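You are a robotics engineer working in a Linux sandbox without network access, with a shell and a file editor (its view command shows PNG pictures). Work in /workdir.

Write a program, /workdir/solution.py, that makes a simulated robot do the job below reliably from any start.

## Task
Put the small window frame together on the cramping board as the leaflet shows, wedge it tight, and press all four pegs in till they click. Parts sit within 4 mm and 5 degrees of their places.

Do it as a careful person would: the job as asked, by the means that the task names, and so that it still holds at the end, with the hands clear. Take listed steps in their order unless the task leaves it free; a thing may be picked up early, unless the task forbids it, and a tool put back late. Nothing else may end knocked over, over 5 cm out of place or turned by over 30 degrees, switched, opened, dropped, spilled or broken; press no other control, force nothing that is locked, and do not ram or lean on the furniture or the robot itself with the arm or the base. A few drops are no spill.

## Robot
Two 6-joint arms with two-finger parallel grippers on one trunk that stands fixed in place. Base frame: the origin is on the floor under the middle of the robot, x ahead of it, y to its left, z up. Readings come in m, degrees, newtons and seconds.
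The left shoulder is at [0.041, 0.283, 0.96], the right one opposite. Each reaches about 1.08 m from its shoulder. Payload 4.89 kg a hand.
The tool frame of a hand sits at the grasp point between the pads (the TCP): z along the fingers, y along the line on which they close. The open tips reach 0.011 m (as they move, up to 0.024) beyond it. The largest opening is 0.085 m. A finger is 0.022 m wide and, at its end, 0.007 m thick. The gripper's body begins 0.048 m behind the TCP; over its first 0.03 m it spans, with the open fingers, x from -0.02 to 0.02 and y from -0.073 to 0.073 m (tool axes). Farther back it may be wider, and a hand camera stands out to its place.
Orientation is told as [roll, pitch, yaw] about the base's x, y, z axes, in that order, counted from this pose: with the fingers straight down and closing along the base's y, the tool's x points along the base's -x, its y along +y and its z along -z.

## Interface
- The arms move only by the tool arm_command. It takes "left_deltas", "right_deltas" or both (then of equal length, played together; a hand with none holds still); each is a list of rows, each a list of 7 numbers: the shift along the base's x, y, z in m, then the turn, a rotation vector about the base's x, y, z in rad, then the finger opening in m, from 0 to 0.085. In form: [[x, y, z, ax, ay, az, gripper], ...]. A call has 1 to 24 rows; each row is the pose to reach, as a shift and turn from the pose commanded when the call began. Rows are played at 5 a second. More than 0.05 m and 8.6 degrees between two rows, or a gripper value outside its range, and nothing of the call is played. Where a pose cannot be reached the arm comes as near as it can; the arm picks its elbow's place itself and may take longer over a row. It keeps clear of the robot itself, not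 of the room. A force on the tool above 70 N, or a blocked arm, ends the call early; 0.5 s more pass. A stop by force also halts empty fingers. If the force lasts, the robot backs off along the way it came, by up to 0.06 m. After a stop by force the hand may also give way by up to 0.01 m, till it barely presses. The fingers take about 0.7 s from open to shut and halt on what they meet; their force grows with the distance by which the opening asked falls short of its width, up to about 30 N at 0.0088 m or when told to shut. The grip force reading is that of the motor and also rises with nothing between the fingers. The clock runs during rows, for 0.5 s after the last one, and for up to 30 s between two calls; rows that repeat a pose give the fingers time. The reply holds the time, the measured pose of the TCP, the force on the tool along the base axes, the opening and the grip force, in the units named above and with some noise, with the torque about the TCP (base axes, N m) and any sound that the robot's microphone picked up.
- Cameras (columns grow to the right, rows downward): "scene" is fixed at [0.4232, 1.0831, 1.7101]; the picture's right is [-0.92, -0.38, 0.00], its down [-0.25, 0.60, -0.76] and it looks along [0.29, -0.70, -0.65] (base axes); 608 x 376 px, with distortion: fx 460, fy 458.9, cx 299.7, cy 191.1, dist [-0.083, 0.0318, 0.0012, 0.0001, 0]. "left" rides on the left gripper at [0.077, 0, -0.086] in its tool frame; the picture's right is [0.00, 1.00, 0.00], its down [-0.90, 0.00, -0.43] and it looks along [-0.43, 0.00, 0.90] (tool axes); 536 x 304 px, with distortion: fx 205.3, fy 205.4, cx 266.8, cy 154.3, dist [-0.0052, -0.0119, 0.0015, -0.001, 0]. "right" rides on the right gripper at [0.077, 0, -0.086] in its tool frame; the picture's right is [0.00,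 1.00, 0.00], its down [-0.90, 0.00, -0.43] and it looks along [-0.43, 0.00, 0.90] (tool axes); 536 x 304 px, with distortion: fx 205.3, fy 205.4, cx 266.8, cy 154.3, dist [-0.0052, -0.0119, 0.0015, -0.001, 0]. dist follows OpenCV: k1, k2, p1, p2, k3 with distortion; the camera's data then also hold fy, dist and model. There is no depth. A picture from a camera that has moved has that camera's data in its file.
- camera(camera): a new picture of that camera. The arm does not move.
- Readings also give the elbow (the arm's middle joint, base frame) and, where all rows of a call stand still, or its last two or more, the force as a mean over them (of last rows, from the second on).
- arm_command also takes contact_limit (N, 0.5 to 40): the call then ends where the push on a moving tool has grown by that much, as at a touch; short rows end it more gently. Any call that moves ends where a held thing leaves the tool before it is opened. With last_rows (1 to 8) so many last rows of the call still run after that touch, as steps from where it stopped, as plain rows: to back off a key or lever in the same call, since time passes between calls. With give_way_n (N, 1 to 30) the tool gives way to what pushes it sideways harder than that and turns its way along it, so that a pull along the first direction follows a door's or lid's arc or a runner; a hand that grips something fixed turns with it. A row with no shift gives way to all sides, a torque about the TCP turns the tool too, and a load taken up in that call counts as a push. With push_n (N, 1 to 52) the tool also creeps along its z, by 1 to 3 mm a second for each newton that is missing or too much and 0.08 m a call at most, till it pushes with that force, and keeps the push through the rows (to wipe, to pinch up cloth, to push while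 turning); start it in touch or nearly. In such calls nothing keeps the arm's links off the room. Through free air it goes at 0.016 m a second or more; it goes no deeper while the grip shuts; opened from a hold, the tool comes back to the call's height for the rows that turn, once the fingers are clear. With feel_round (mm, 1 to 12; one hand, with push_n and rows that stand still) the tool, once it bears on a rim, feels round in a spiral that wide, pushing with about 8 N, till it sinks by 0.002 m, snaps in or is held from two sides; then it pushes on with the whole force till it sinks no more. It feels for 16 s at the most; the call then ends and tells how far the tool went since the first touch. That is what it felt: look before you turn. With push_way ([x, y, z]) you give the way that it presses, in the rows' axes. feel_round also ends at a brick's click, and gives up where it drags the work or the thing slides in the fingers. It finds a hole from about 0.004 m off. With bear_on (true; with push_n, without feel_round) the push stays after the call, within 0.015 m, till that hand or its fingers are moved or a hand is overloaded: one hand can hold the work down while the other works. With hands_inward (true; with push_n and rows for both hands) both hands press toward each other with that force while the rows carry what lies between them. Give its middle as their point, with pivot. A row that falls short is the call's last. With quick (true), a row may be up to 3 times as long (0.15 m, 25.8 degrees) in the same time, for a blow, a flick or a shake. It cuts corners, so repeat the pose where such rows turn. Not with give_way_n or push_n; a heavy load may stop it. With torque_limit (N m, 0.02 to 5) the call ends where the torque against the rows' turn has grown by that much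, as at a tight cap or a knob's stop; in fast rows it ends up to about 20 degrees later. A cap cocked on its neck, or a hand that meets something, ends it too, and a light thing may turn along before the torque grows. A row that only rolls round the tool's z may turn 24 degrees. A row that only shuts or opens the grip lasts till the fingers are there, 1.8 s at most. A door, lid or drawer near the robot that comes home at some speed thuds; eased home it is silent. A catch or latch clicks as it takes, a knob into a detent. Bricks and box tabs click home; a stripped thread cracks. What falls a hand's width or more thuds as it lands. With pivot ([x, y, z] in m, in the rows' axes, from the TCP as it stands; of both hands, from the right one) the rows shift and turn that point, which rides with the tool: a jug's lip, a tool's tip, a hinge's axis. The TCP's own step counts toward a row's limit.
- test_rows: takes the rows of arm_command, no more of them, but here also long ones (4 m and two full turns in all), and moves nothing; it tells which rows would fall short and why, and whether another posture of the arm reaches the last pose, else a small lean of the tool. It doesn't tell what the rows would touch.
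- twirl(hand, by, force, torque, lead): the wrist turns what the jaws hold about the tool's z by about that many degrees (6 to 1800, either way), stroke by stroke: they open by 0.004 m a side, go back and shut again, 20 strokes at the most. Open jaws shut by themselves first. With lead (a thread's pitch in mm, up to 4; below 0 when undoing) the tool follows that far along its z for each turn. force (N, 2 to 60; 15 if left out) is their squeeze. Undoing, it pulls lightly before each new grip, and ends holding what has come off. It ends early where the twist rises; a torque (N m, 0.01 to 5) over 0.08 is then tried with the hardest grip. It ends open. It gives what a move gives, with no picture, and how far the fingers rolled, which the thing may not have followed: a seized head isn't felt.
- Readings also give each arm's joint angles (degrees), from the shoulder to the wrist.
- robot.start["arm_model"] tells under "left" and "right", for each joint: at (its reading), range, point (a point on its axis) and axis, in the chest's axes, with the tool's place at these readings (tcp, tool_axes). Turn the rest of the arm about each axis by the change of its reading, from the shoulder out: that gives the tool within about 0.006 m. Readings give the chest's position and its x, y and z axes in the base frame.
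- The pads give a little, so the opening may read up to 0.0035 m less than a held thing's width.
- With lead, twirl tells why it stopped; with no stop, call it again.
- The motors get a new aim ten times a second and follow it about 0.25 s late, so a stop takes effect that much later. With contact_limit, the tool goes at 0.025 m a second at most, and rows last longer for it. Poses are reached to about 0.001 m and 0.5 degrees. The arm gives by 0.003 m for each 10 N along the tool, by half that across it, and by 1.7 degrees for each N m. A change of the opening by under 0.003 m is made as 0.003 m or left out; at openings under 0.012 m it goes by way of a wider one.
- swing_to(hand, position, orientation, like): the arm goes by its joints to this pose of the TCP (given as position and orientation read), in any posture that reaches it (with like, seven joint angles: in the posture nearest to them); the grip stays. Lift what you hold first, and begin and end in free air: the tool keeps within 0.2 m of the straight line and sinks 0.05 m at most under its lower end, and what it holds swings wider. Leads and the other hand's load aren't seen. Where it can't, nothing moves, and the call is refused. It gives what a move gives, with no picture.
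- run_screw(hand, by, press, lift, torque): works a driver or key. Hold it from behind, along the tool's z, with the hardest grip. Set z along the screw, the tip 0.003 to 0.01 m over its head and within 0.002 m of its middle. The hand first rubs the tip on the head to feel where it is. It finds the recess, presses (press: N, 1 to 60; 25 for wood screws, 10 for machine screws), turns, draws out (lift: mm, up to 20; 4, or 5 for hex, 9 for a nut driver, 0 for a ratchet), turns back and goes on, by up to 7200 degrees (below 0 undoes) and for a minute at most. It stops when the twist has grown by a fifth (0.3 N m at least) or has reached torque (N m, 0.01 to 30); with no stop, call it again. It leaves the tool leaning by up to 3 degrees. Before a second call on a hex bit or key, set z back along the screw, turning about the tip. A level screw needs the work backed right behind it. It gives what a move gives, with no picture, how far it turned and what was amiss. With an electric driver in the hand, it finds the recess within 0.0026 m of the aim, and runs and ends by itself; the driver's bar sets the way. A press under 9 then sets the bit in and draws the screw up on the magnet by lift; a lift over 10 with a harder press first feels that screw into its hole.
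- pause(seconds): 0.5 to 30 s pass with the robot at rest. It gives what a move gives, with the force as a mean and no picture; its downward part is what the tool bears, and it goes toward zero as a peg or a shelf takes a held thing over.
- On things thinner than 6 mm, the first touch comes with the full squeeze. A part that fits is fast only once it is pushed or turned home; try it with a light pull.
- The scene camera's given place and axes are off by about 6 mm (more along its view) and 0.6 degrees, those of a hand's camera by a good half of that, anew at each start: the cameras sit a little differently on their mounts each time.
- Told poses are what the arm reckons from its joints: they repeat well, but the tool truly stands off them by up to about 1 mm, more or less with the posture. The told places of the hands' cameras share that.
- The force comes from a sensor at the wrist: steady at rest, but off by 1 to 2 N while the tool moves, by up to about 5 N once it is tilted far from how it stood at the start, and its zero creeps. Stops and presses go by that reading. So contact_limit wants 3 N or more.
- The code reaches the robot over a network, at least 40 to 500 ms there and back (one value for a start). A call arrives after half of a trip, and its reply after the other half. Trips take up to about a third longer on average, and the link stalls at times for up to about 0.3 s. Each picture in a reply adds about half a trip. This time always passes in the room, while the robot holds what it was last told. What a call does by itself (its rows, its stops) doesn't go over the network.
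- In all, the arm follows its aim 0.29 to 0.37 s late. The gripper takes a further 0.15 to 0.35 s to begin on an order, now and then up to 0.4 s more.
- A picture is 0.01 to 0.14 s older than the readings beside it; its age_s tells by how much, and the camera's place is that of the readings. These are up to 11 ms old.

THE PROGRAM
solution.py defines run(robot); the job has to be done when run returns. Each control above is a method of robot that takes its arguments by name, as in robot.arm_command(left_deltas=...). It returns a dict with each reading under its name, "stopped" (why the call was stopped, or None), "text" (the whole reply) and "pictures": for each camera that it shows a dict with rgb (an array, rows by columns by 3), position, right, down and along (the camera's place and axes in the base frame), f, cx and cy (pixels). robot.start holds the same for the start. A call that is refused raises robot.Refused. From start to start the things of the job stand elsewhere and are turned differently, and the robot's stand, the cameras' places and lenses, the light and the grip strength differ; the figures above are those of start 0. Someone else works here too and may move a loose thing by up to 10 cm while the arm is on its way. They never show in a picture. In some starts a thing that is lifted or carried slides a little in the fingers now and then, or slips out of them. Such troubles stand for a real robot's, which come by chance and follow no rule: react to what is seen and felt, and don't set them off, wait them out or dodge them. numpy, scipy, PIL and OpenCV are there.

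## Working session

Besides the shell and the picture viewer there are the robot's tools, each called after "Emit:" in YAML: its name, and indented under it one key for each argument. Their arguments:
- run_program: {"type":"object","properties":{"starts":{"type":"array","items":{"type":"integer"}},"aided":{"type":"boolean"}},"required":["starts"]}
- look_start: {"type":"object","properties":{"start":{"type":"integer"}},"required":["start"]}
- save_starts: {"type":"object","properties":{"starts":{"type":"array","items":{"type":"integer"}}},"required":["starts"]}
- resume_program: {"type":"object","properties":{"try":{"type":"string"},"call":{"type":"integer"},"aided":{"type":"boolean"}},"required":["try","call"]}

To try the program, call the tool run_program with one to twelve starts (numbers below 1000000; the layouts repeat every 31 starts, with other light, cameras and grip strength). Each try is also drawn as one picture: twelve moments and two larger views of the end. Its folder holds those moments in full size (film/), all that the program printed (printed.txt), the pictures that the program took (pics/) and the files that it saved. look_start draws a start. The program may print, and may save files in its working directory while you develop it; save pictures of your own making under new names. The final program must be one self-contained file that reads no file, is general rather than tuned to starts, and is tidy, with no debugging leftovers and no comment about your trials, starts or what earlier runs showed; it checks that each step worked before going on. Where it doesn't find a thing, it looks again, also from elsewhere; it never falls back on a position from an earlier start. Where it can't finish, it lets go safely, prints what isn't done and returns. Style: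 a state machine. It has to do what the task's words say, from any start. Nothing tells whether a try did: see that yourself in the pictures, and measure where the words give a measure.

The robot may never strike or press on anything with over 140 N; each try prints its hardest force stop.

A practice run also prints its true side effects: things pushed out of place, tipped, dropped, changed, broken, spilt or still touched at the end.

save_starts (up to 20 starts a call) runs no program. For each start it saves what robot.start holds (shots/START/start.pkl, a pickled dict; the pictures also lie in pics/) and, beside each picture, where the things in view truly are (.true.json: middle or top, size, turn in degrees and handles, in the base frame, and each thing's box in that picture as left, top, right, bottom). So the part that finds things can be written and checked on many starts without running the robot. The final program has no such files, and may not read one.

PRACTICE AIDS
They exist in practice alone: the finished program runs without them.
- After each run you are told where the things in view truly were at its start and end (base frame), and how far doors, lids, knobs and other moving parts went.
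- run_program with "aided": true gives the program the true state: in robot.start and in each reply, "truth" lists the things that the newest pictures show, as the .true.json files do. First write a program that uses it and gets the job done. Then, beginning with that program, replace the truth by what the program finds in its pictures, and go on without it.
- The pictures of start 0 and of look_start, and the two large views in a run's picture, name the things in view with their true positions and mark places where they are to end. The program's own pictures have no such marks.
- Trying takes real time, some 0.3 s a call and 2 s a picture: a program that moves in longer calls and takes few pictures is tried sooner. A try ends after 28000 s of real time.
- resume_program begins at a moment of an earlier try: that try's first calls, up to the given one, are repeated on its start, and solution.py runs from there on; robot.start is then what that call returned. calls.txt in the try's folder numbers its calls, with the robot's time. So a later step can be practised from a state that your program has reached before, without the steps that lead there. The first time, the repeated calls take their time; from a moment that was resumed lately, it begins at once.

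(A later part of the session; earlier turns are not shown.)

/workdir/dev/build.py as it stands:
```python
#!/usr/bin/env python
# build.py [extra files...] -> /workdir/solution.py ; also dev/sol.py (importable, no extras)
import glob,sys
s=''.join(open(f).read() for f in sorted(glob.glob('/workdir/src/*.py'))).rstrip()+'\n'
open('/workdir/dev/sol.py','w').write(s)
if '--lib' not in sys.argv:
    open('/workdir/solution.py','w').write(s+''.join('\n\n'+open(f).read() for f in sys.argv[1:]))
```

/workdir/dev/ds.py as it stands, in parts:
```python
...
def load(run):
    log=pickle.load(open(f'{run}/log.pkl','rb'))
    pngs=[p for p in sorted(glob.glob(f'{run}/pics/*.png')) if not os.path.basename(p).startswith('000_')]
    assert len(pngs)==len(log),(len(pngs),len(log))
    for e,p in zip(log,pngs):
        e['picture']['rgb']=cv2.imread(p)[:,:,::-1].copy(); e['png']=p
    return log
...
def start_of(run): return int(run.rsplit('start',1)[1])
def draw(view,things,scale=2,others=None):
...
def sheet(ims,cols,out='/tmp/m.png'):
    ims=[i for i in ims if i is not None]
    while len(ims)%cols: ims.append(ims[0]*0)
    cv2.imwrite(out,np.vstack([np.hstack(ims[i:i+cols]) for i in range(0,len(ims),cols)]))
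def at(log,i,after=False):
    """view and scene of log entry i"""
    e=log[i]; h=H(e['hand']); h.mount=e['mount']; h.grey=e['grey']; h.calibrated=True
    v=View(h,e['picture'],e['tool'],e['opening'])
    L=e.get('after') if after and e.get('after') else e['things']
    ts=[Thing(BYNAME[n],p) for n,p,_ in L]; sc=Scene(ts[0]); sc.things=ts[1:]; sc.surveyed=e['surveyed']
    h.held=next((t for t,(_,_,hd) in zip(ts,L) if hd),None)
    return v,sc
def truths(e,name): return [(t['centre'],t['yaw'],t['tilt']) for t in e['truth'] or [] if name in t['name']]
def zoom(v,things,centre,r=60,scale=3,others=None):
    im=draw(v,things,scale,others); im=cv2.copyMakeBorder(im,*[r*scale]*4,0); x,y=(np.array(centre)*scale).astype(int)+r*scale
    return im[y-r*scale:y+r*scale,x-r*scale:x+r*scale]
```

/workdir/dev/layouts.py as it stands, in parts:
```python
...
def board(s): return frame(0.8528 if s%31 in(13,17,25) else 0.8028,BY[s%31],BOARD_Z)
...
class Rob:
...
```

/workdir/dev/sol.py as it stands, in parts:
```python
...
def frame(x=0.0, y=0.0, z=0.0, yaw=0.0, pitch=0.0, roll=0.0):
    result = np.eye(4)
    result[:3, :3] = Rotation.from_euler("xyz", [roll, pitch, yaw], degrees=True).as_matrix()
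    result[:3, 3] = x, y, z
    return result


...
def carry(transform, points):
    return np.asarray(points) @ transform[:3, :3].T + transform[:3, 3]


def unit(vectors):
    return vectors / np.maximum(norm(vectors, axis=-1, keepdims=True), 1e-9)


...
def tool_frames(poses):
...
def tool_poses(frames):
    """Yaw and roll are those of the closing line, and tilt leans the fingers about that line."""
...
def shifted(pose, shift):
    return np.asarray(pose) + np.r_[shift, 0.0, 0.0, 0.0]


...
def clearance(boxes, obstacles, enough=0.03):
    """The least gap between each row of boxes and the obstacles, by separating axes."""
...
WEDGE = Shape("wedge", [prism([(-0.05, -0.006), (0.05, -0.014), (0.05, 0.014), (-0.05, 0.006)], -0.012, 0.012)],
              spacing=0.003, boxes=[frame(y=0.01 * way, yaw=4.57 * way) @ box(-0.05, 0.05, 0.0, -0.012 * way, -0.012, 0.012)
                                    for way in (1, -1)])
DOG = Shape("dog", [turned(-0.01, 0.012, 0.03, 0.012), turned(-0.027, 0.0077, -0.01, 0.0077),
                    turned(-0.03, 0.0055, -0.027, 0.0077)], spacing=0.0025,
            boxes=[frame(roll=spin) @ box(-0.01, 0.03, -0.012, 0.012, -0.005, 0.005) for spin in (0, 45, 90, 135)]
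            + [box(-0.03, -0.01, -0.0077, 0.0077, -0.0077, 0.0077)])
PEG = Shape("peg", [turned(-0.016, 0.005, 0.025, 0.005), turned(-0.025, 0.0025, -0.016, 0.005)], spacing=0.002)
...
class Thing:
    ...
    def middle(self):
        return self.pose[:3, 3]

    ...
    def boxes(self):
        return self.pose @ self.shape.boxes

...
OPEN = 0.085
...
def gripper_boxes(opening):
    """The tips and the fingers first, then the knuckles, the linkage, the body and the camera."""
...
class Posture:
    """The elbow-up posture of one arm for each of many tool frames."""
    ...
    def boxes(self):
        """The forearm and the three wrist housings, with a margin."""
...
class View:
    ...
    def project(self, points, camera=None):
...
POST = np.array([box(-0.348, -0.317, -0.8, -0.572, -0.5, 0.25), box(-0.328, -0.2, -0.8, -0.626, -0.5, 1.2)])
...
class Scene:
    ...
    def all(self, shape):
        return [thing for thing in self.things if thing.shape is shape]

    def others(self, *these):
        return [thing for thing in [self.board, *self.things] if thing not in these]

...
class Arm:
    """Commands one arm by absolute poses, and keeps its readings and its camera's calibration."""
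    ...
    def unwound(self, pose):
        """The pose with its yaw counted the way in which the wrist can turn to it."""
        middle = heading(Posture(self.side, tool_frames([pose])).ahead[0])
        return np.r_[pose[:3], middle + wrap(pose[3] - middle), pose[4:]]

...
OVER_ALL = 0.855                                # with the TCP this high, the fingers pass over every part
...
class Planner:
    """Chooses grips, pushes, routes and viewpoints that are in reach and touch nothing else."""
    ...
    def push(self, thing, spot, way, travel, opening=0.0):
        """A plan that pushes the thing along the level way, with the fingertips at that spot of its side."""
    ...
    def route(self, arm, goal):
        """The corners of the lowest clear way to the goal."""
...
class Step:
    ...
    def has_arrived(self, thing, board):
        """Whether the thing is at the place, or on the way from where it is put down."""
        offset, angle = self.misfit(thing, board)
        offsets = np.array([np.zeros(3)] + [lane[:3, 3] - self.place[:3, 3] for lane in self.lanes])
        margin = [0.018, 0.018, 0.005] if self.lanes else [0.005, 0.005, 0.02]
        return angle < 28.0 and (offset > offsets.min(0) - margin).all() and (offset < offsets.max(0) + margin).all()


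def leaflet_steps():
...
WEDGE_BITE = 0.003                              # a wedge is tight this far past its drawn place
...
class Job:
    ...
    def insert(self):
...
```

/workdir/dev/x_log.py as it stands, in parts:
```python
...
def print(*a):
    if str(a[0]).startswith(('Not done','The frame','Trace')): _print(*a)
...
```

```bash
cd /workdir; cut -c1-250 runs/015_start9/trace.txt | tail -n 60; echo; cut -c1-200 runs/015_start0/trace.txt
```

```text
[368 734s]    press 1 [15.0, 15.0, 0.0] [-0.8, -0.8, 16.8] 0.5
[372 739s] bring near left peg pic 91
[374 744s]    plan right transfer 0.5 [0.886, -0.261, 0.807, 0.0, 10.0, 0.0] [0.762, 0.166, 0.826, 30.071, 9.999, 0.216]
[379 753s]    grip 10.0 False (0.74, 0.1) [0.1, 0.3, 0.0]
[379 753s] insert near left peg pic 93
[381 758s]   ! [] stopped in row 13 (right hand): the held thing left the tool; the commanded pose is now th
[381 758s]   TROUBLE the peg slipped from the fingers
[381 758s] recover near left peg pic 93
[385 762s]   found peg [0.605, 0.583, 0.745] [-0.02, -1.0, -0.0] (0.82, 0.51) pic 93
[385 762s] bring near left peg pic 94
[387 769s]    plan right transfer 0.5 [0.886, -0.306, 0.807, 0.0, 10.0, 0.0] [0.761, 0.166, 0.826, 30.096, 10.023, -0.003]
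[392 778s]    grip 10.0 False (0.74, 0.06) [0.4, 0.7, 0.0]
[392 778s] insert near left peg pic 96
[395 784s]    steady [0.92, 0.82, 0.84, 0.79, 0.81] [0.0, 0.0, 0.0] [-0.0, 0.0, -0.0]
[397 790s]    insert 2.4 [0.6, -0.3, 0.8]
[402 796s] press_in near left peg [-0.0, 0.9, 0.6] 0.1 pic 98
[410 811s]   ! ['heard: snap'] 
[410 811s]    press 1 [30.0, 15.0, 0.0] [-0.3, -0.8, 11.8] 0.5
[414 816s] bring near right peg pic 100
[417 824s]    plan left transfer 6.0 [0.603, 0.547, 0.767, 89.128, 45.0, 0.0] [0.776, -0.006, 0.822, 54.936, -45.0, -0.0]
[421 836s]   TROUBLE the grip on the peg is not right
[421 836s] recover near right peg pic 101
[425 842s] bring near right peg pic 102
[427 846s]    plan left transfer 6.0 [0.604, 0.547, 0.767, 90.342, 45.0, 0.0] [0.776, -0.006, 0.822, 54.936, -45.0, -0.0]
[431 857s]   TROUBLE the grip on the peg is not right
[431 857s] recover near right peg pic 103
[435 864s] bring near right peg pic 104
[437 868s]    plan left transfer 6.0 [0.604, 0.548, 0.767, 89.881, 45.0, 0.0] [0.776, -0.006, 0.822, 54.936, -45.0, -0.0]
[441 879s]   TROUBLE the grip on the peg is not right
[441 879s] recover near right peg pic 105
[445 885s] bring near right peg pic 106
[447 889s]    plan left transfer 6.0 [0.603, 0.55, 0.767, 90.535, 45.0, 0.0] [0.776, -0.006, 0.822, 54.936, -45.0, -0.0]
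[451 900s]   TROUBLE the grip on the peg is not right
[451 900s] recover near right peg pic 107
[455 906s] bring near right peg pic 108
[457 910s]    plan left transfer 6.0 [0.604, 0.551, 0.767, 91.249, 45.0, 0.0] [0.776, -0.006, 0.822, 54.936, -45.0, -0.0]
[461 921s]   TROUBLE the grip on the peg is not right
[461 921s] recover near right peg pic 109
[465 928s] bring near right peg pic 110
[467 932s]    plan left transfer 6.0 [0.603, 0.554, 0.767, 90.184, 45.0, 0.0] [0.776, -0.006, 0.822, 54.936, -45.0, -0.0]
[471 942s]   TROUBLE the grip on the peg is not right
[471 942s] recover near right peg pic 111
[475 949s] bring near right peg pic 112
[477 953s]    plan left transfer 6.0 [0.603, 0.556, 0.767, 90.059, 45.0, 0.0] [0.776, -0.006, 0.822, 54.936, -45.0, -0.0]
[481 964s]   TROUBLE the grip on the peg is not right
[481 964s] recover near right peg pic 113
[485 971s] bring near right peg pic 114
[487 975s]    plan left transfer 6.0 [0.603, 0.558, 0.767, 89.931, 45.0, 0.0] [0.776, -0.006, 0.822, 54.936, -45.0, -0.0]
[491 986s]   TROUBLE the grip on the peg is not right
[491 986s] recover near right peg pic 115
[495 992s] bring near right peg pic 116
[497 996s]    plan left transfer 6.0 [0.603, 0.558, 0.767, 90.291, 45.0, 0.0] [0.776, -0.006, 0.822, 54.936, -45.0, -0.0]
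[501 1007s]   TROUBLE the grip on the peg is not right
[501 1007s] recover near right peg pic 117
[505 1014s] bring near right peg pic 118
[507 1018s]    plan left transfer 6.0 [0.603, 0.562, 0.767, 90.344, 45.0, 0.0] [0.776, -0.006, 0.822, 54.936, -45.0, -0.0]
[511 1028s]   TROUBLE the grip on the peg is not right
[511 1028s] recover near right peg pic 119
[515 1035s] finish near right peg pic 120
[516 1038s] end [('far stile', [0.2, 1.2, -0.0]), ('left rail', [0.4, 0.9, -0.0]), ('right rail', [-0.8, 1.0, -0.0]), ('near stile', [-0.1, 0.5, -0.0]), ('left dog', [-0.2, 0.1, 0.3]), ('right dog', [-0.2, 0.2, -1.3]), ('left wedge', [-0.3, 3.2, -0.1

[0 0s] find_board None pic 0
[4 7s] survey None pic 1
[33 54s] bring far stile pic 15
[36 88s]    plan left transfer 0.1 [0.796, 0.354, 0.77, 0.413, 0.0, 0.0] [0.801, 0.001, 0.792, -90.115, 0.0, -0.0]
[41 97s]    grip 40.1 False (0.94, 0.23) [0.4, -0.4, 0.0]
[41 97s] put_down far stile pic 17
[44 104s]    steady [0.37, 0.94, 0.93, 0.93, 0.92] [0.1, -0.5, -0.8] [0.2, 0.5, 0.1]
[51 115s] square_up far stile [-105.8, -18.8, 0.0] 0.3 pic 19
[57 129s]    drive True [-49.6, 0.9, -0.1] [0.2, -0.1, 0.4]
[61 135s]   lost stile [0.907, -0.0, 0.777] (0.36, 0.62) pic 20
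[61 135s]   found stile [0.871, -0.0, 0.777] [0.01, 1.0, 0.0] (1.0, 0.94) pic 20
[61 135s] square_up far stile [-35.8, -19.2, -0.0] 0.1 pic 21
[68 150s]    drive True [-8.0, -0.3, 0.3] [-1.6, 0.0, 0.9]
[72 155s] square_up far stile [0.1, -19.7, -0.0] 0.0 pic 23
[80 174s]    drive True [-0.1, -7.9, -0.4] [0.2, -1.1, 0.5]
[84 179s] bring left rail pic 25
[86 183s]    plan right transfer 0.1 [0.727, -0.337, 0.769, 46.637, 5.0, 0.0] [0.778, 0.116, 0.791, -0.004, 5.0, 0.0]
[91 192s]    grip 43.9 True (0.87, 0.47) [0.4, -0.1, -0.0]
[91 192s] put_down left rail pic 27
[94 198s]    steady [0.91, 0.83, 0.82, 0.82, 0.59] [0.0, 0.0, 0.0] [-0.0, -0.0, -0.0]
[101 208s] slide_in left rail [-54.5, 0.5, -0.0] 0.2 pic 29
[108 219s]    grip 43.9 True (0.76, 0.47) [0.2, -0.3, 0.0]
[111 225s]    drive True [-6.2, 0.1, -0.2] [-1.3, -0.4, 0.3]
[116 232s] bring right rail pic 32
[118 236s]    plan right transfer 0.6 [0.723, -0.202, 0.779, 1.651, 0.0, 0.0] [0.779, -0.076, 0.801, -0.272, -0.0, 0.0]
[123 245s]    grip 43.9 True (0.94, 0.46) [-0.0, -0.3, -0.0]
[123 245s] put_down right rail pic 34
[126 249s]    steady [0.42, 0.95, 0.95, 0.95, 0.95] [0.0, 0.0, -6.8] [-0.0, 0.3, -0.4]
[133 259s] slide_in right rail [-54.4, -0.8, 0.0] 0.3 pic 36
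[140 270s]    grip 43.9 True (0.87, 0.41) [0.0, -0.2, -0.0]
[143 276s]    drive True [-5.7, -0.2, -0.4] [-0.7, -0.1, 0.0]
[148 283s] bring near stile pic 39
[151 290s]    plan left transfer 0.2 [0.8, 0.254, 0.775, 346.019, 0.0, 0.0] [0.702, 0.019, 0.797, 89.814, -0.0, 0.0]
[156 299s]    grip 40.1 True (0.97, 0.25) [-0.1, -1.0, -0.0]
[156 299s] put_down near stile pic 41
[159 305s]    steady [1.01, 0.96, 0.96, 0.96, 0.95] [0.0, 0.0, 0.0] [-0.0, -0.0, -0.0]
[166 315s] slide_in near stile [-56.7, -1.9, 0.0] 0.3 pic 43
[174 332s]    grip 40.1 True (0.97, 0.27) [-0.0, -0.7, 0.0]
[177 338s]    drive True [-5.8, 0.5, -0.7] [-1.0, 0.6, -0.2]
[182 345s] bring left dog pic 46
[185 354s]    plan right transfer 0.0 [0.939, -0.216, 0.803, 0.0, 5.0, 0.0] [0.705, 0.105, 0.805, 29.304, 5.0, 0.0]
[190 362s]    grip 23.5 True (0.91, 0.39) [-0.0, -0.3, -0.0]
[190 362s] insert left dog pic 48
[193 368s]    steady [1.01, 0.88, 0.82, 0.69, 0.77] [0.0, 0.0, 0.0] [0.0, -0.0, -0.0]
[195 372s]    insert 2.0 [-0.6, 0.4, -0.7]
[200 379s] bring right dog pic 50
[202 383s]    plan right transfer 0.7 [1.0, -0.205, 0.802, 0.0, 20.0, 0.0] [0.701, -0.066, 0.804, 17.989, 20.0, 0.0]
[207 391s]    grip 23.5 True (0.88, 0.48) [-0.3, -0.1, -0.0]
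[207 391s] insert right dog pic 52
[210 396s]    steady [1.12, 0.87, 0.87, 0.87, 0.87] [0.0, 0.0, 0.0] [0.0, -0.0, -0.0]
[212 401s]    insert 1.7 [-0.6, -0.8, -0.7]
[217 407s] bring left wedge pic 54
[220 414s]    plan left transfer 0.2 [0.886, 0.475, 0.769, 17.526, 0.0, 0.0] [0.701, 0.025, 0.791, -110.038, 0.0, -0.0]
[225 423s]    grip 23.5 True (1.0, 0.49) [0.2, -0.2, -0.0]
[225 423s] put_down left wedge pic 56
[226 425s]   ! [] stopped in row 3 (left hand): the held thing left the tool; the commanded pose is now the 
[226 425s]   TROUBLE the wedge slipped from the fingers
[226 425s] recover left wedge pic 56
[230 430s]   found wedge [0.877, 0.471, 0.752] [0.96, 0.29, -0.0] (1.0, 1.0) pic 56
[230 430s] bring left wedge pic 57
[232 434s]    plan left transfer 0.2 [0.888, 0.475, 0.769, 17.197, 0.0, 0.0] [0.701, 0.025, 0.791, -110.038, 0.0, -0.0]
[237 444s]    grip 23.5 True (1.0, 0.51) [0.1, -0.2, -0.0]
[237 444s] put_down left wedge pic 59
[239 447s]   ! [] stopped in row 4 (left hand): the held thing left the tool; the commanded pose is now the 
[239 447s]   TROUBLE the wedge slipped from the fingers
[239 447s] recover left wedge pic 59
[243 451s]   found wedge [0.937, 0.49, 0.752] [0.97, 0.26, 0.0] (0.76, 1.0) pic 59
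[243 451s] bring left wedge pic 60
[245 456s]    plan left transfer 0.2 [0.739, 0.516, 0.769, -31.914, 0.0, 0.0] [0.699, 0.024, 0.791, -109.926, 0.0, -0.0]
[250 466s]    grip 23.5 True (1.0, 0.52) [-0.4, -0.5, -0.0]
[250 466s] put_down left wedge pic 62
[253 472s]    steady [1.08, 1.0, 1.0, 1.0, 0.86] [0.0, 0.0, 0.0] [-0.0, -0.0, -0.0]
[260 482s] drive_wedge left wedge [-23.3, -69.4, 0.0] 15.4 pic 64
[262 487s]    push left [0.675, -0.029, 0.793, 332.258, 5.0, 0.0] [0.716, 0.047, 0.793, 332.258, 5.0, 0.0]
[267 500s]    drive False [-0.1, 0.3, 0.1] [-0.7, -0.3, 0.2]
[268 500s]    wedge left True (0.95, 0.68) 2.2
[270 502s]    wedge left True (0.93, 0.66) -0.1
[274 507s] bring right wedge pic 68
[276 512s]    plan left transfer 0.2 [0.947, 0.493, 0.77, 14.722, 5.0, 0.0] [0.704, -0.144, 0.792, -108.038, 5.0, -0.0]
[281 521s]    grip 23.5 True (1.0, 0.49) [0.1, -0.2, -0.0]
[281 521s] put_down right wedge pic 70
[284 528s]    steady [1.08, 1.0, 1.0, 1.0, 1.0] [0.0, 0.0, 0.0] [-0.0, 0.0, 0.0]
[291 539s] drive_wedge right wedge [-19.3, -69.0, 0.0] 13.8 pic 72
[293 543s]    push left [0.68, -0.199, 0.794, 335.903, 10.0, 0.0] [0.714, -0.122, 0.794, 335.903, 10.0, 0.0]
[298 556s]    drive False [0.3, -0.5, -0.3] [-0.9, -0.1, 0.0]
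[299 556s]    wedge left True (0.98, 0.66) 2.4
[301 558s]    wedge left True (0.95, 0.66) 0.2
[305 563s] bring far left peg pic 76
[308 574s]    plan right transfer 1.8 [0.863, -0.319, 0.805, 0.0, 30.0, 0.0] [0.898, 0.112, 0.824, 23.396, 30.246, 0.046]
[313 582s]    grip 10.1 False (0.93, 0.15) [-0.3, 0.3, 0.0]
[313 582s] insert far left peg pic 78
[316 588s]    steady [1.03, 0.8, 0.8, 0.81, 0.8] [0.0, 0.0, 0.0] [0.0, -0.0, -0.0]
[318 593s]    insert 2.0 [-0.2, -0.6, 0.8]
[323 599s] press_in far left peg [0.2, -0.4, 1.3] 0.1 pic 80
[333 620s]   ! ['heard: snap'] 
[333 620s]    press 1 [-15.0, 10.0, 0.0] [-3.2, 1.4, 18.6] 0.1
[337 625s] bring far right peg pic 82
[340 634s]    plan right transfer 0.5 [0.858, -0.361, 0.806, -15.0, 10.0, 0.0] [0.902, -0.076, 0.826, 13.562, 10.188, 0.334]
[345 642s]    grip 10.1 False (0.62, 0.08) [0.5, 0.2, -0.0]
[345 642s] insert far right peg pic 84
[348 647s]    steady [1.03, 0.82, 0.83, 0.83, 0.81] [0.0, 0.0, 0.0] [-0.0, 0.0, -0.0]
[351 654s]    insert 1.8 [-0.5, 0.3, 1.3]
[356 660s] press_in far right peg [0.0, -0.4, 1.1] 0.2 pic 86
[365 675s]   ! ['heard: snap'] 
[365 675s]    press 1 [15.0, 10.0, 0.0] [-1.9, -0.5, 18.7] 0.1
[369 680s] bring near left peg pic 88
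[371 684s]    plan right transfer 0.1 [0.88, -0.276, 0.803, 0.0, 5.0, 0.0] [0.763, 0.114, 0.822, 28.165, 5.129, 0.18]
[376 693s]    grip 10.1 False (0.89, 0.07) [0.2, 0.1, 0.0]
[376 693s] insert near left peg pic 90
[379 698s]    steady [0.8, 0.78, 0.88, 0.83, 0.69] [2.1, -0.6, -8.6] [-0.5, -5.8, -0.3]
[381 702s]    insert 15.2 [-0.2, 1.1, 1.3]
[382 712s]   ! [] stopped in row 2 (right hand): it sank and bears again, or is held from two sides; the com
[382 712s]    feel [3.3, 0.0, 2.4] [-0.2, 0.8, 2.4] time: 712.3
left_position: [0.5197, 0.4495, 1.0198]
left_orientation: [-0.1, -0.3, 0.2]
left_ft_force: [-0.5, 0.2, -0.7]
left_mean force: [-0.34, 0.0, -0.5]
left_ft_torque: [-0.03, -0.05, 0.02]
left_width: 0.0852
left_finger_force: 0.1
left_joint angles: [-20.7, -4.4, 0.0, 112.6, 108.4, 89.8, -20.5]
[387 719s] press_in near left peg [0.1, -0.4, -0.8] 0.2 pic 92
[397 735s]   ! ['heard: snap'] 
[397 735s]    press 1 [30.0, 5.0, 0.0] [-0.7, -0.6, 25.2] 0.1
[401 740s] bring near right peg pic 94
[403 745s]    plan right transfer 0.0 [0.851, -0.405, 0.803, 0.0, 0.0, 0.0] [0.764, -0.077, 0.822, 18.409, 0.002, 0.398]
[408 754s]    grip 10.1 False (0.7, 0.07) [-0.4, 0.3, 0.0]
[408 754s] insert near right peg pic 96
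[411 759s]    steady [1.1, 0.85, 0.77, 0.52, 0.82] [0.0, 0.0, 0.0] [0.0, 0.0, -0.0]
[415 767s]    insert 1.7 [-1.0, 0.3, 1.3]
[420 773s] press_in near right peg [-0.3, -1.8, 1.0] 0.2 pic 98
[428 787s]   ! ['heard: snap'] 
[428 787s]    press 1 [15.0, 0.0, 0.0] [-1.8, -0.1, 14.9] 0.4
[432 791s] finish near right peg [-0.4, -1.9, -0.5] 0.2 pic 100
[433 794s] end [('far stile', [0.2, 0.4, -0.0]), ('left rail', [-1.4, -0.7, -0.0]), ('right rail', [0.6, -0.5, -0.0]), ('near stile', [-0.3, -1.9, -0.0]), ('left dog', [-0.2, 0.0, -1.3]), ('right dog'
```

```bash
cd /workdir; grep -n "left dog" -A9 runs/015_start3/trace.txt | cut -c1-200 | head -24; grep -n "drive_wedge right" -B2 -A6 runs/015_start5/trace.txt | cut -c1-200 | head -20;  grep -n "drive_wedge right" -B2 -A6 runs/015_start6/trace.txt | cut -c1-200 | head -14
cat > dev/t_route.py <<'E'
from ds import *
run,i=sys.argv[1],int(sys.argv[2])
log=load('/workdir/runs/'+run); v,sc=at(log,i,True)
s=start_of(run); arms=[Arm(Rob(s),n) for n in('left','right')]
for a in arms:
    a.tool=v.tool if a.name==log[i]['hand'] else tool_frames(a.home); a.aim=a.pose=a.unwound(tool_poses(a.tool))
    print(a.name,np.round(a.aim,3))
pl=Planner(sc,arms); st=leaflet_steps()[7]; board=sc.board
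wedge=[t for t in sc.all(WEDGE) if st.has_arrived(t,board)][0]
tight = board.pose @ frame(y=WEDGE_BITE) @ st.place
butt, home = (carry(pose, [0.05, 0.0, 0.0]) for pose in (wedge.pose, tight))
p=pl.push(wedge, butt, unit(home - butt), norm(home - butt)); print(p.arm.name,np.round(p.start,3),p.cost)
axis = tool_frames(p.start)[:3, 2]
lookout = shifted(p.start, -axis * max(0.05, (p.start[2] - OVER_ALL) / axis[2])); print(np.round(lookout,3))
for a in arms:
  for g in (lookout,a.home):
    try: print(a.name,np.round(pl.route(a,g),3))
    except Trouble as e: print(a.name,e)
E
python dev/build.py --lib; cd dev; python t_route.py 015_start3 67;  python t_route.py 015_start5 63
```

```text
36:[171 321s] bring left dog pic 44
37-[174 330s]    plan right transfer 0.0 [0.894, -0.469, 0.803, -15.0, 0.0, 0.0] [0.705, 0.056, 0.805, 27.225, 0.0, 0.0]
38-[179 339s]    grip 23.8 True (0.8, 0.36) [-0.7, 0.3, -0.0]
39:[179 339s] insert left dog pic 46
40-[182 345s]    steady [0.83, 0.67, 0.7, 0.85, 0.66] [-2.7, -0.1, -0.6] [-0.2, 8.5, 0.3]
41-[185 350s]    insert 18.8 [-0.9, -0.7, 0.7]
42-[186 368s]    feel [-3.3, -6.5, 16.7] [0.7, -2.6, 7.5] time: 367.9
43-left_position: [0.5199, 0.4504, 1.0199]
44-left_orientation: [0.1, -0.2, -0.3]
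45-left_ft_force: [0.5, -0.8, 0.4]
46-left_mean force: [0.48, -0.45, 0.42]
47-left_ft_torque: [0.1, 0.09, -0.01]
48-left_width: 0.0853
--
118:[306 597s] end [('far stile', [0.6, 0.3, -0.0]), ('left rail', [0.1, -1.0, -0.0]), ('right rail', [-0.7, 0.4, -0.0]), ('near stile', [0.2, 0.9, -0.0]), ('left dog', [-0.0, -0.0, 0.0]), ('right dog
61-[246 479s] put_down right wedge pic 62
62-[250 488s]    steady [1.05, 1.0, 1.0, 0.86, 0.87] [0.0, 0.0, 0.0] [-0.0, 0.0, -0.0]
63:[257 500s] drive_wedge right wedge [-20.1, -68.3, -0.0] 13.1 pic 64
64-[257 500s]   TROUBLE there is no clear way for the arm
65-[257 500s] recover right wedge pic 64
66-[258 504s]   TROUBLE there is no clear way for the arm
67-[258 504s] recover right wedge pic 64
68-[259 508s]   TROUBLE there is no clear way for the arm
69-[259 508s] recover right wedge pic 64
67-[255 467s] put_down right wedge pic 64
68-[258 473s]    steady [1.07, 1.0, 1.0, 1.0, 0.98] [0.0, 0.0, 0.0] [-0.0, 0.0, -0.0]
69:[265 483s] drive_wedge right wedge [-24.6, -69.3, -0.0] 15.3 pic 66
70-[265 483s]   TROUBLE there is no clear way for the arm
71-[265 483s] recover right wedge pic 66
72:[268 491s] drive_wedge right wedge [-24.7, -69.5, -0.0] 15.2 pic 67
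73-[268 491s]   TROUBLE there is no clear way for the arm
74-[268 491s] recover right wedge pic 67
75:[271 497s] drive_wedge right wedge [-24.7, -69.5, -0.0] 15.3 pic 68
76-[271 497s]   TROUBLE there is no clear way for the arm
77-[271 497s] recover right wedge pic 68
78:[274 502s] drive_wedge right wedge [-24.7, -69.4, -0.0] 15.3 pic 69
79-[274 502s]   TROUBLE there is no clear way for the arm
80-[274 502s] recover right wedge pic 69
left [ 7.06000e-01 -1.90000e-01  8.69000e-01 -1.08036e+02  4.94600e+00
  2.60000e-02]
right [ 0.52 -0.27  1.02  0.   -0.    0.  ]
left [ 6.81000e-01 -2.46000e-01  7.94000e-01  3.34944e+02  1.00000e+01
  0.00000e+00] 0.0850837442334991
[ 6.71000e-01 -2.42000e-01  8.55000e-01  3.34944e+02  1.00000e+01
  0.00000e+00]
left there is no clear way for the arm
left [[ 7.06000e-01 -1.90000e-01  8.69000e-01 -1.08036e+02  4.94600e+00
   2.60000e-02]
 [ 5.20000e-01  4.50000e-01  1.02000e+00 -0.00000e+00  0.00000e+00
   0.00000e+00]
 [ 5.20000e-01  4.50000e-01  1.02000e+00 -0.00000e+00  0.00000e+00
   0.00000e+00]]
right there is no clear way for the arm
right [[ 0.52 -0.27  1.02  0.   -0.    0.  ]
 [ 0.52 -0.27  1.02  0.    0.    0.  ]
 [ 0.52 -0.27  1.02  0.    0.    0.  ]]
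left [ 7.08000e-01 -2.30000e-01  8.68000e-01 -1.07588e+02  1.99200e+01
  1.10000e-02]
right [ 0.52 -0.27  1.02  0.   -0.    0.  ]
left [ 6.79000e-01 -2.97000e-01  7.94000e-01  3.35437e+02  1.50000e+01
  0.00000e+00] 0.4134975157209584
[ 6.64000e-01 -2.90000e-01  8.55000e-01  3.35437e+02  1.50000e+01
  0.00000e+00]
left there is no clear way for the arm
left [[ 7.08000e-01 -2.30000e-01  8.68000e-01 -1.07588e+02  1.99200e+01
   1.10000e-02]
 [ 5.20000e-01  4.50000e-01  1.02000e+00 -0.00000e+00  0.00000e+00
   0.00000e+00]
 [ 5.20000e-01  4.50000e-01  1.02000e+00 -0.00000e+00  0.00000e+00
   0.00000e+00]]
right [[  0.52   -0.27    1.055   0.     -0.      0.   ]
 [  0.664  -0.29    1.055 -24.563  15.      0.   ]
 [  0.664  -0.29    0.855 -24.563  15.      0.   ]]
right [[ 0.52 -0.27  1.02  0.   -0.    0.  ]
 [ 0.52 -0.27  1.02  0.    0.    0.  ]
 [ 0.52 -0.27  1.02  0.    0.    0.  ]]
```

```bash
cd /workdir/dev; cat > /tmp/a.py <<'E'
import sys; sys.path.insert(0,'/workdir/dev')
from ds import *
log=load('/workdir/runs/015_start3')
ims=[]
for i in (45,46,47,48,49,53,57,61):
    v,sc=at(log,i,True); e=log[i]
    print(i,e['n'],[ (np.round(t[0],3).tolist(),t[1],t[2]) for t in truths(e,'dog')], [np.round(t.middle,3).tolist() for t in sc.all(DOG)])
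    d=min(sc.all(DOG),key=lambda t:norm(t.middle-v.tool[:3,3])) if i<50 else min(sc.all(DOG),key=lambda t:norm(t.middle-[.705,.055,.77]))
    ims.append(zoom(v,[d],v.project(d.middle[None])[0],60,3,sc.others()))
sheet(ims,4)
E
python /tmp/a.py
```

```text
45 179 [([0.84, -0.353, 0.77], 9.0, 0), ([0.894, -0.469, 0.77], -143.0, 1)] [[0.84, -0.353, 0.77], [0.894, -0.469, 0.77]]
46 182 [([0.84, -0.353, 0.77], 9.0, 0), ([0.705, 0.056, 0.805], -101.0, 1)] [[0.841, -0.353, 0.77], [0.705, 0.056, 0.806]]
47 188 [([0.84, -0.353, 0.77], 9.0, 0), ([0.708, 0.059, 0.805], -94.0, 12)] [[0.841, -0.353, 0.77], [0.706, 0.057, 0.802]]
48 195 [([0.84, -0.353, 0.77], 9.0, 0), ([0.714, 0.059, 0.811], -91.0, 37)] [[0.841, -0.353, 0.77], [0.707, 0.055, 0.802]]
49 203 [([0.84, -0.353, 0.77], 9.0, 0), ([0.698, 0.053, 0.774], -63.0, 89)] [[0.841, -0.353, 0.77], [0.706, 0.056, 0.772]]
53 221 [([0.705, -0.115, 0.772], 26.0, 0), ([0.698, 0.053, 0.774], -63.0, 89)] [[0.706, -0.114, 0.771], [0.706, 0.056, 0.772]]
57 239 [([0.705, -0.115, 0.772], 26.0, 0), ([0.698, 0.053, 0.774], -63.0, 89)] [[0.706, -0.115, 0.771], [0.707, 0.055, 0.772]]
61 253 [([0.705, -0.115, 0.772], 26.0, 0), ([0.693, 0.057, 0.774], -44.0, 90)] [[0.706, -0.115, 0.771], [0.707, 0.055, 0.772]]
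```

View /tmp/m.png

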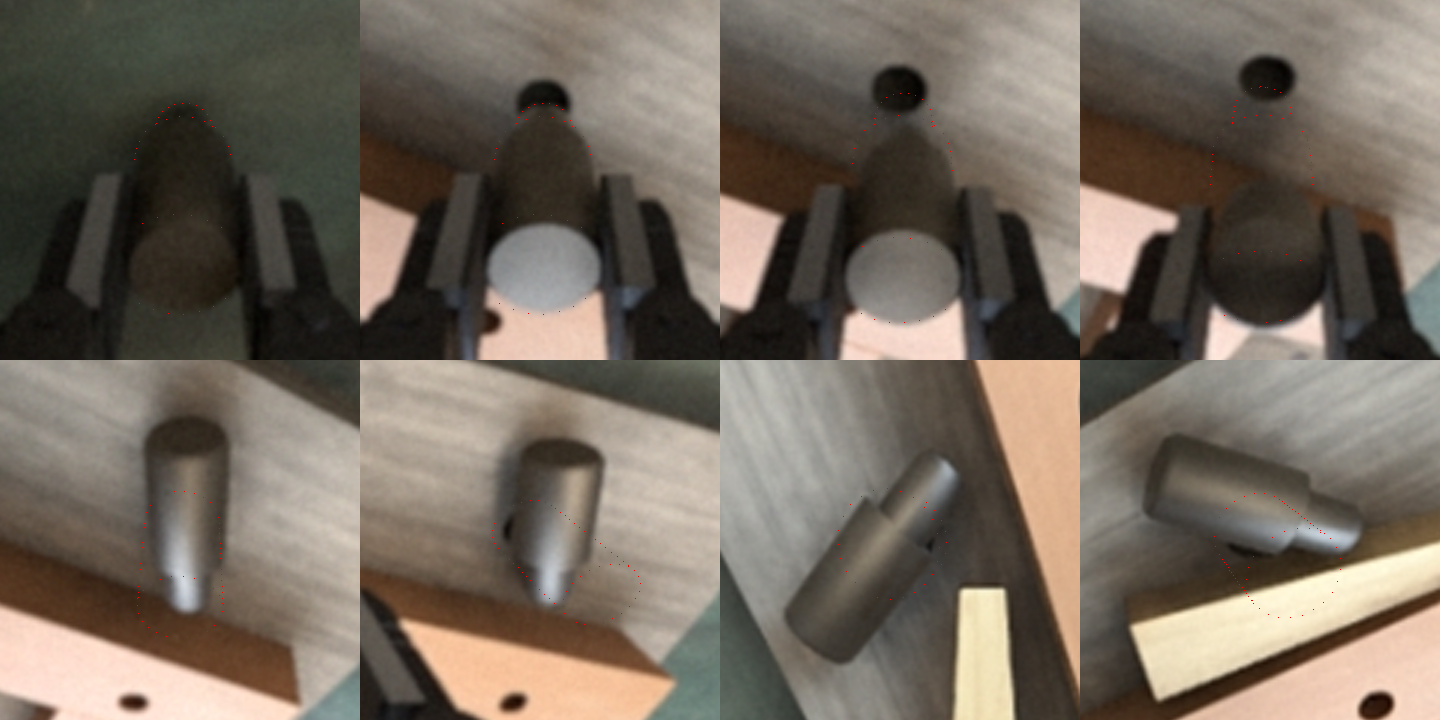

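```bash
cd /workdir/dev; cat t_slide.py; for r in 013 014 015; do python t_slide.py $r 2>&1 | cut -c1-150 | tail -70; done
```

```text
from ds import *
for run in sorted(sum((glob.glob(f'/workdir/runs/{a}*') for a in sys.argv[1:]),[])):
    log=pickle.load(open(f'{run}/log.pkl','rb')); out=[]
    for i,e in enumerate(log):
        for n,p,hd in e['things'] or []:
            if hd and e['truth']:
                c=[t for t in e['truth'] if t['name']==NAME[BYNAME[n]]]
                if not c: continue
                t=min(c,key=lambda t:norm(t['centre']-p[:3,3])); d=(t['centre']-p[:3,3])*1000
                yaw=tool_poses(e['tool'])[3]; d=frame(yaw=-yaw)[:3,:3]@d
                if norm(d)>2.2 or t['tilt']>2: out.append(f"{i}:{n}{np.round(d).astype(int).tolist()}t{t['tilt']}")
    print(run[-12:],' '.join(out))
s/013_start1 
/013_start17 
s/014_start0 20:stile[-2, 1, -3]t0
s/014_start1 88:peg[-2, -1, 8]t7 89:peg[-3, 0, 8]t8
/014_start17 115:peg[2, -1, 1]t7 128:peg[-2, 0, 8]t6 129:peg[-2, 0, 7]t6 144:peg[-3, 0, 1]t14 145:peg[-1, 0, 0]t17
s/015_start0 34:rail[0, 0, -5]t1
s/015_start3 47:dog[3, 0, 3]t12 48:dog[8, 0, 9]t37
s/015_start5 39:stile[-1, -1, -4]t0
s/015_start6 
s/015_start8 32:rail[-2, -1, 0]t0 39:stile[-1, 0, -5]t0 50:dog[-2, 0, 1]t1 54:wedge[3, -3, 0]t2 58:wedge[1, 2, -10]t0 62:wedge[0, -1, -10]t0 85:peg[-2
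s/015_start9 
```

```bash
cd /workdir/dev; python t_slide.py 015_start8; grep -n "steady\|insert [0-9-]\|feel\|TROUBLE\|press " ../runs/015_start8/trace.txt | cut -c1-150; grep -h "slipped" ../runs/01[345]*/trace.txt -B3 | cut -c1-160 | grep "left the tool"
```

```text
s/015_start8 32:rail[-2, -1, 0]t0 39:stile[-1, 0, -5]t0 50:dog[-2, 0, 1]t1 54:wedge[3, -3, 0]t2 58:wedge[1, 2, -10]t0 62:wedge[0, -1, -10]t0 85:peg[-2, 0, 1]t1 97:peg[-2, 0, 1]t0
7:[44 102s]    steady [1.03, 0.96, 0.97, 0.96, 0.96] [0.0, 0.0, 0.0] [-0.0, 0.0, 0.0]
16:[84 177s]    steady [0.96, 0.88, 0.87, 0.87, 0.88] [0.0, 0.0, 0.0] [-0.0, -0.0, 0.0]
24:[116 230s]    steady [1.03, 0.94, 0.94, 0.94, 0.93] [0.0, 0.0, 0.0] [-0.0, 0.0, -0.0]
32:[149 288s]    steady [0.42, 0.83, 0.87, 0.85, 0.81] [0.1, -0.4, -3.3] [0.1, -1.8, 0.1]
40:[183 350s]    steady [1.14, 0.92, 0.91, 0.93, 0.86] [0.0, 0.0, 0.0] [0.0, 0.0, 0.0]
41:[186 356s]    insert 2.5 [-0.7, 0.7, -1.6]
46:[201 382s]    steady [1.11, 0.93, 0.61, 0.93, 0.93] [0.0, 0.0, 0.0] [0.0, -0.0, -0.0]
47:[203 386s]    insert 2.1 [-0.8, 0.3, -1.2]
52:[219 414s]    steady [0.35, 0.51, 0.39, 0.38, 0.41] [0.7, -1.0, 7.0] [0.1, -8.4, 3.6]
53:[221 417s]   TROUBLE the wedge came down on something
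59:[238 448s]    steady [0.72, 0.7, 0.66, 0.64, 0.7] [0.0, 0.0, 0.0] [0.0, -0.0, 0.0]
60:[240 451s]   TROUBLE the wedge came down on something
66:[256 476s]    steady [0.45, 1.0, 1.0, 1.0, 0.77] [0.1, -0.3, -11.4] [-0.0, -0.9, 0.7]
77:[290 537s]    steady [1.04, 0.99, 0.98, 0.98, 0.99] [0.0, 0.0, 0.0] [-0.0, -0.0, 0.0]
87:[321 591s]    steady [1.07, 0.84, 0.6, 0.52, 0.83] [0.0, 0.0, 0.0] [-0.0, -0.0, -0.0]
88:[323 596s]    insert 2.6 [-0.9, 0.3, -0.5]
91:[336 616s]    press 1 [-15.0, 10.0, 0.0] [-1.8, 1.0, 11.7] -0.4
96:[351 644s]    steady [1.05, 0.87, 0.86, 0.87, 0.76] [0.0, 0.0, 0.0] [0.0, 0.0, -0.0]
97:[353 648s]    insert 2.2 [0.3, -0.3, 0.3]
100:[367 670s]    press 1 [15.0, 10.0, 0.0] [-0.2, -0.2, 18.3] 1.2
105:[381 693s]    steady [1.06, 0.87, 0.91, 0.89, 0.85] [0.0, 0.0, 0.0] [-0.0, 0.0, 0.0]
106:[383 698s]    insert 1.4 [0.3, 0.5, 0.3]
109:[398 720s]    press 1 [30.0, 5.0, 0.0] [0.3, -0.9, 24.2] 1.2
114:[412 743s]    steady [1.03, 0.9, 0.9, 0.54, 0.56] [0.0, 0.0, 0.0] [0.0, -0.0, 0.0]
115:[414 748s]    insert 2.3 [1.4, -0.6, 0.8]
118:[428 769s]    press 1 [15.0, 0.0, 0.0] [-1.3, -1.5, 21.4] 1.3
[43 98s]   ! [] stopped in row 4 (left hand): the held thing left the tool; the commanded pose is now the 
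[226 425s]   ! [] stopped in row 3 (left hand): the held thing left the tool; the commanded pose is now the 
[239 447s]   ! [] stopped in row 4 (left hand): the held thing left the tool; the commanded pose is now the 
[190 388s]   ! [] stopped in row 3 (right hand): the held thing left the tool; the commanded pose is now the
[381 758s]   ! [] stopped in row 13 (right hand): the held thing left the tool; the commanded pose is now th
```

```bash
cd /workdir/dev; cat > /tmp/a.py <<'E'
import sys; sys.path.insert(0,'/workdir/dev')
from ds import *
log=load('/workdir/runs/015_start9')
ims=[]
for i in (93,100,97,101):
    v,sc=at(log,i,True); e=log[i]
    print(i,e['n'],[ (np.round(t[0],3).tolist(),t[1],t[2]) for t in truths(e,'frame peg')])
    ims.append(cv2.resize(draw(v,sc.all(PEG),2,sc.others()),None,fx=.75,fy=.75,interpolation=cv2.INTER_AREA))
sheet(ims,2)
E
python /tmp/a.py
```

```text
93 385 [([0.903, 0.165, 0.791], 35.0, 0), ([0.903, -0.025, 0.791], -7.0, 0), ([0.813, 0.101, 0.767], -20.0, 90)]
100 417 [([0.903, 0.165, 0.791], 35.0, 0), ([0.903, -0.025, 0.791], -7.0, 0), ([0.813, 0.101, 0.767], -20.0, 90), ([0.763, 0.166, 0.791], 30.0, 0)]
97 402 [([0.903, 0.165, 0.791], 35.0, 0), ([0.903, -0.025, 0.791], -7.0, 0), ([0.813, 0.101, 0.767], -20.0, 90), ([0.763, 0.166, 0.792], 30.0, 0)]
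101 425 [([0.903, 0.165, 0.791], 35.0, 0), ([0.903, -0.025, 0.791], -7.0, 0), ([0.813, 0.101, 0.767], -20.0, 90), ([0.763, 0.166, 0.791], 30.0, 0)]
```

View /tmp/m.png

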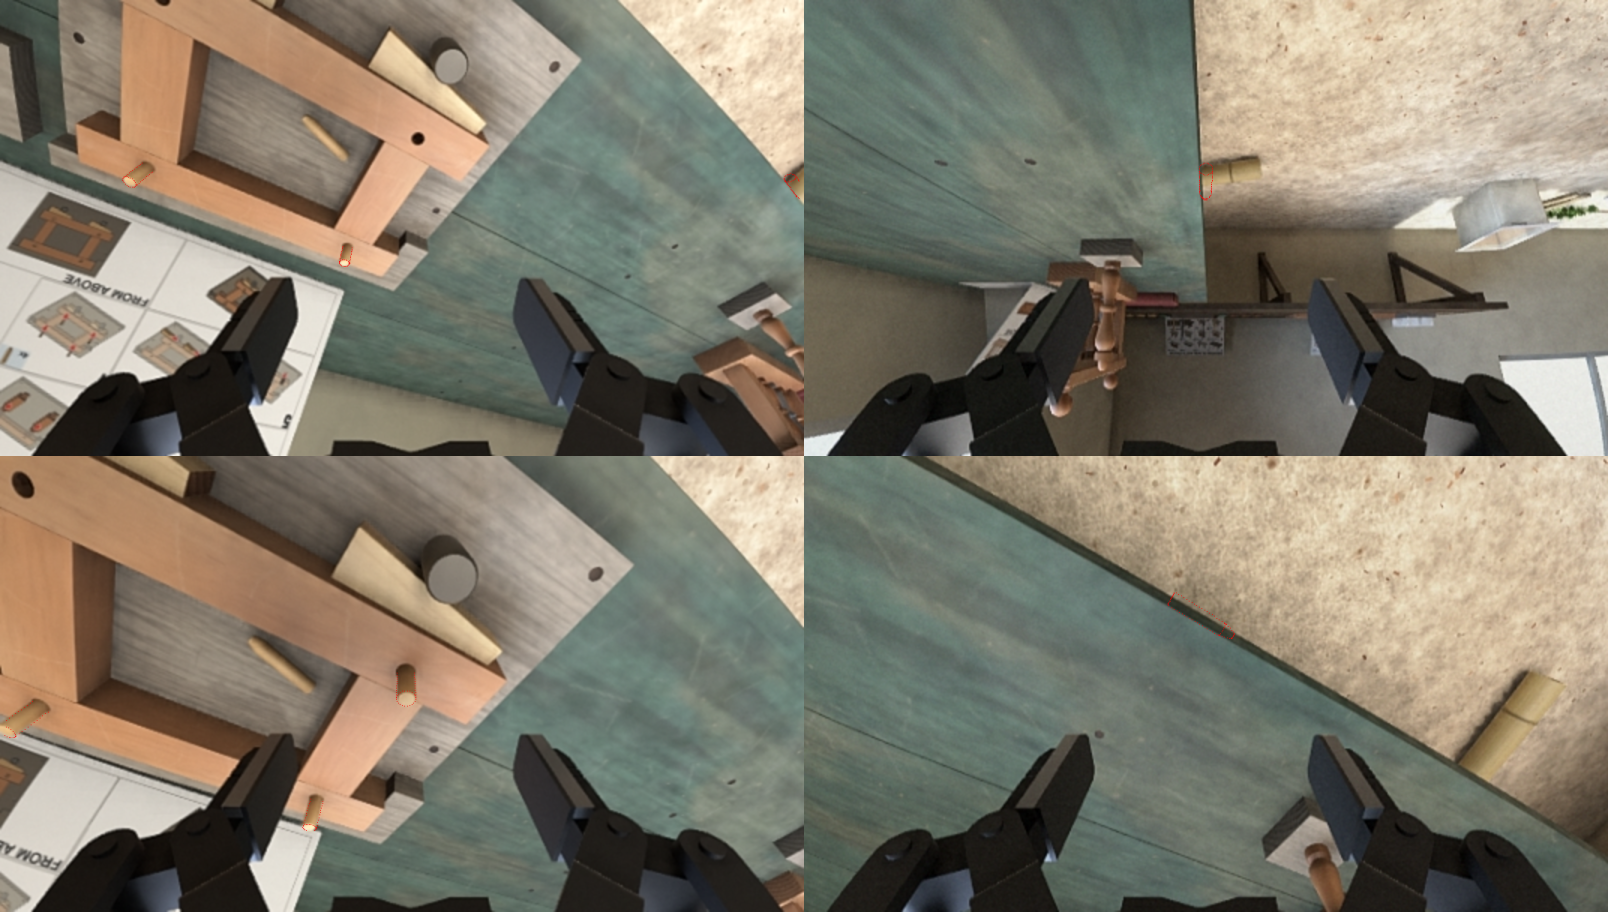

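```bash
cd /workdir/dev; cat > /tmp/a.py <<'E'
import sys; sys.path.insert(0,'/workdir/dev')
from ds import *
np.set_printoptions(suppress=True,precision=3,linewidth=150)
for home in ([.52,-.27,1.02],[.42,-.40,.95],[.40,-.38,.95],[.42,-.34,.95],[.40,-.34,0.93],[.38,-.36,0.92]):
    f=tool_frames([np.r_[home,0,0,0]]); P=Posture(-1,f); bx=np.vstack([f[0]@gripper_boxes(OPEN),P.boxes()[0]])
    post=[clearance(bx[None],board(s)@POST,0.3)[0] for s in (1,0,3,2,7,17)]
    g=[]
    for pose in ([.67,-.24,.855,-25,10,0],[.664,-.29,.855,-25,15,0],[.66,-.34,.855,-25,20,0],[.70,-.28,.855,-108,20,0],[.70,-.2,.855,-90,0,0]):
        f2=tool_frames([pose]); b2=np.vstack([f2[0]@gripper_boxes(OPEN),Posture(1,f2).boxes()[0]]); g.append(clearance(b2[None],bx,0.3)[0])
    fb=P.boxes()[0][0]; print(home,'stretch',P.stretch,'elbow',fb[:3,3]-fb[:3,0],'post',np.array(post),'other',np.array(g))
E
python /tmp/a.py
```

```text
[0.52, -0.27, 1.02] stretch [0.474] elbow [ 0.053 -0.42   1.385] post [0.09  0.14  0.19  0.195 0.235 0.142] other [-0.024 -0.061 -0.065  0.041  0.029]
[0.42, -0.4, 0.95] stretch [0.33] elbow [-0.049 -0.383  1.369] post [0.027 0.077 0.127 0.159 0.174 0.077] other [0.121 0.091 0.047 0.158 0.143]
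[0.4, -0.38, 0.95] stretch [0.316] elbow [-0.073 -0.381  1.362] post [0.047 0.097 0.147 0.174 0.188 0.097] other [0.129 0.092 0.047 0.16  0.16 ]
[0.42, -0.34, 0.95] stretch [0.336] elbow [-0.043 -0.404  1.372] post [0.087 0.125 0.125 0.127 0.177 0.137] other [0.092 0.046 0.007 0.148 0.142]
[0.4, -0.34, 0.93] stretch [0.307] elbow [-0.055 -0.401  1.369] post [0.087 0.133 0.142 0.15  0.178 0.137] other [0.105 0.06  0.025 0.165 0.159]
[0.38, -0.36, 0.92] stretch [0.282] elbow [-0.077 -0.387  1.361] post [0.067 0.117 0.167 0.187 0.199 0.117] other [0.122 0.09  0.046 0.166 0.179]
```

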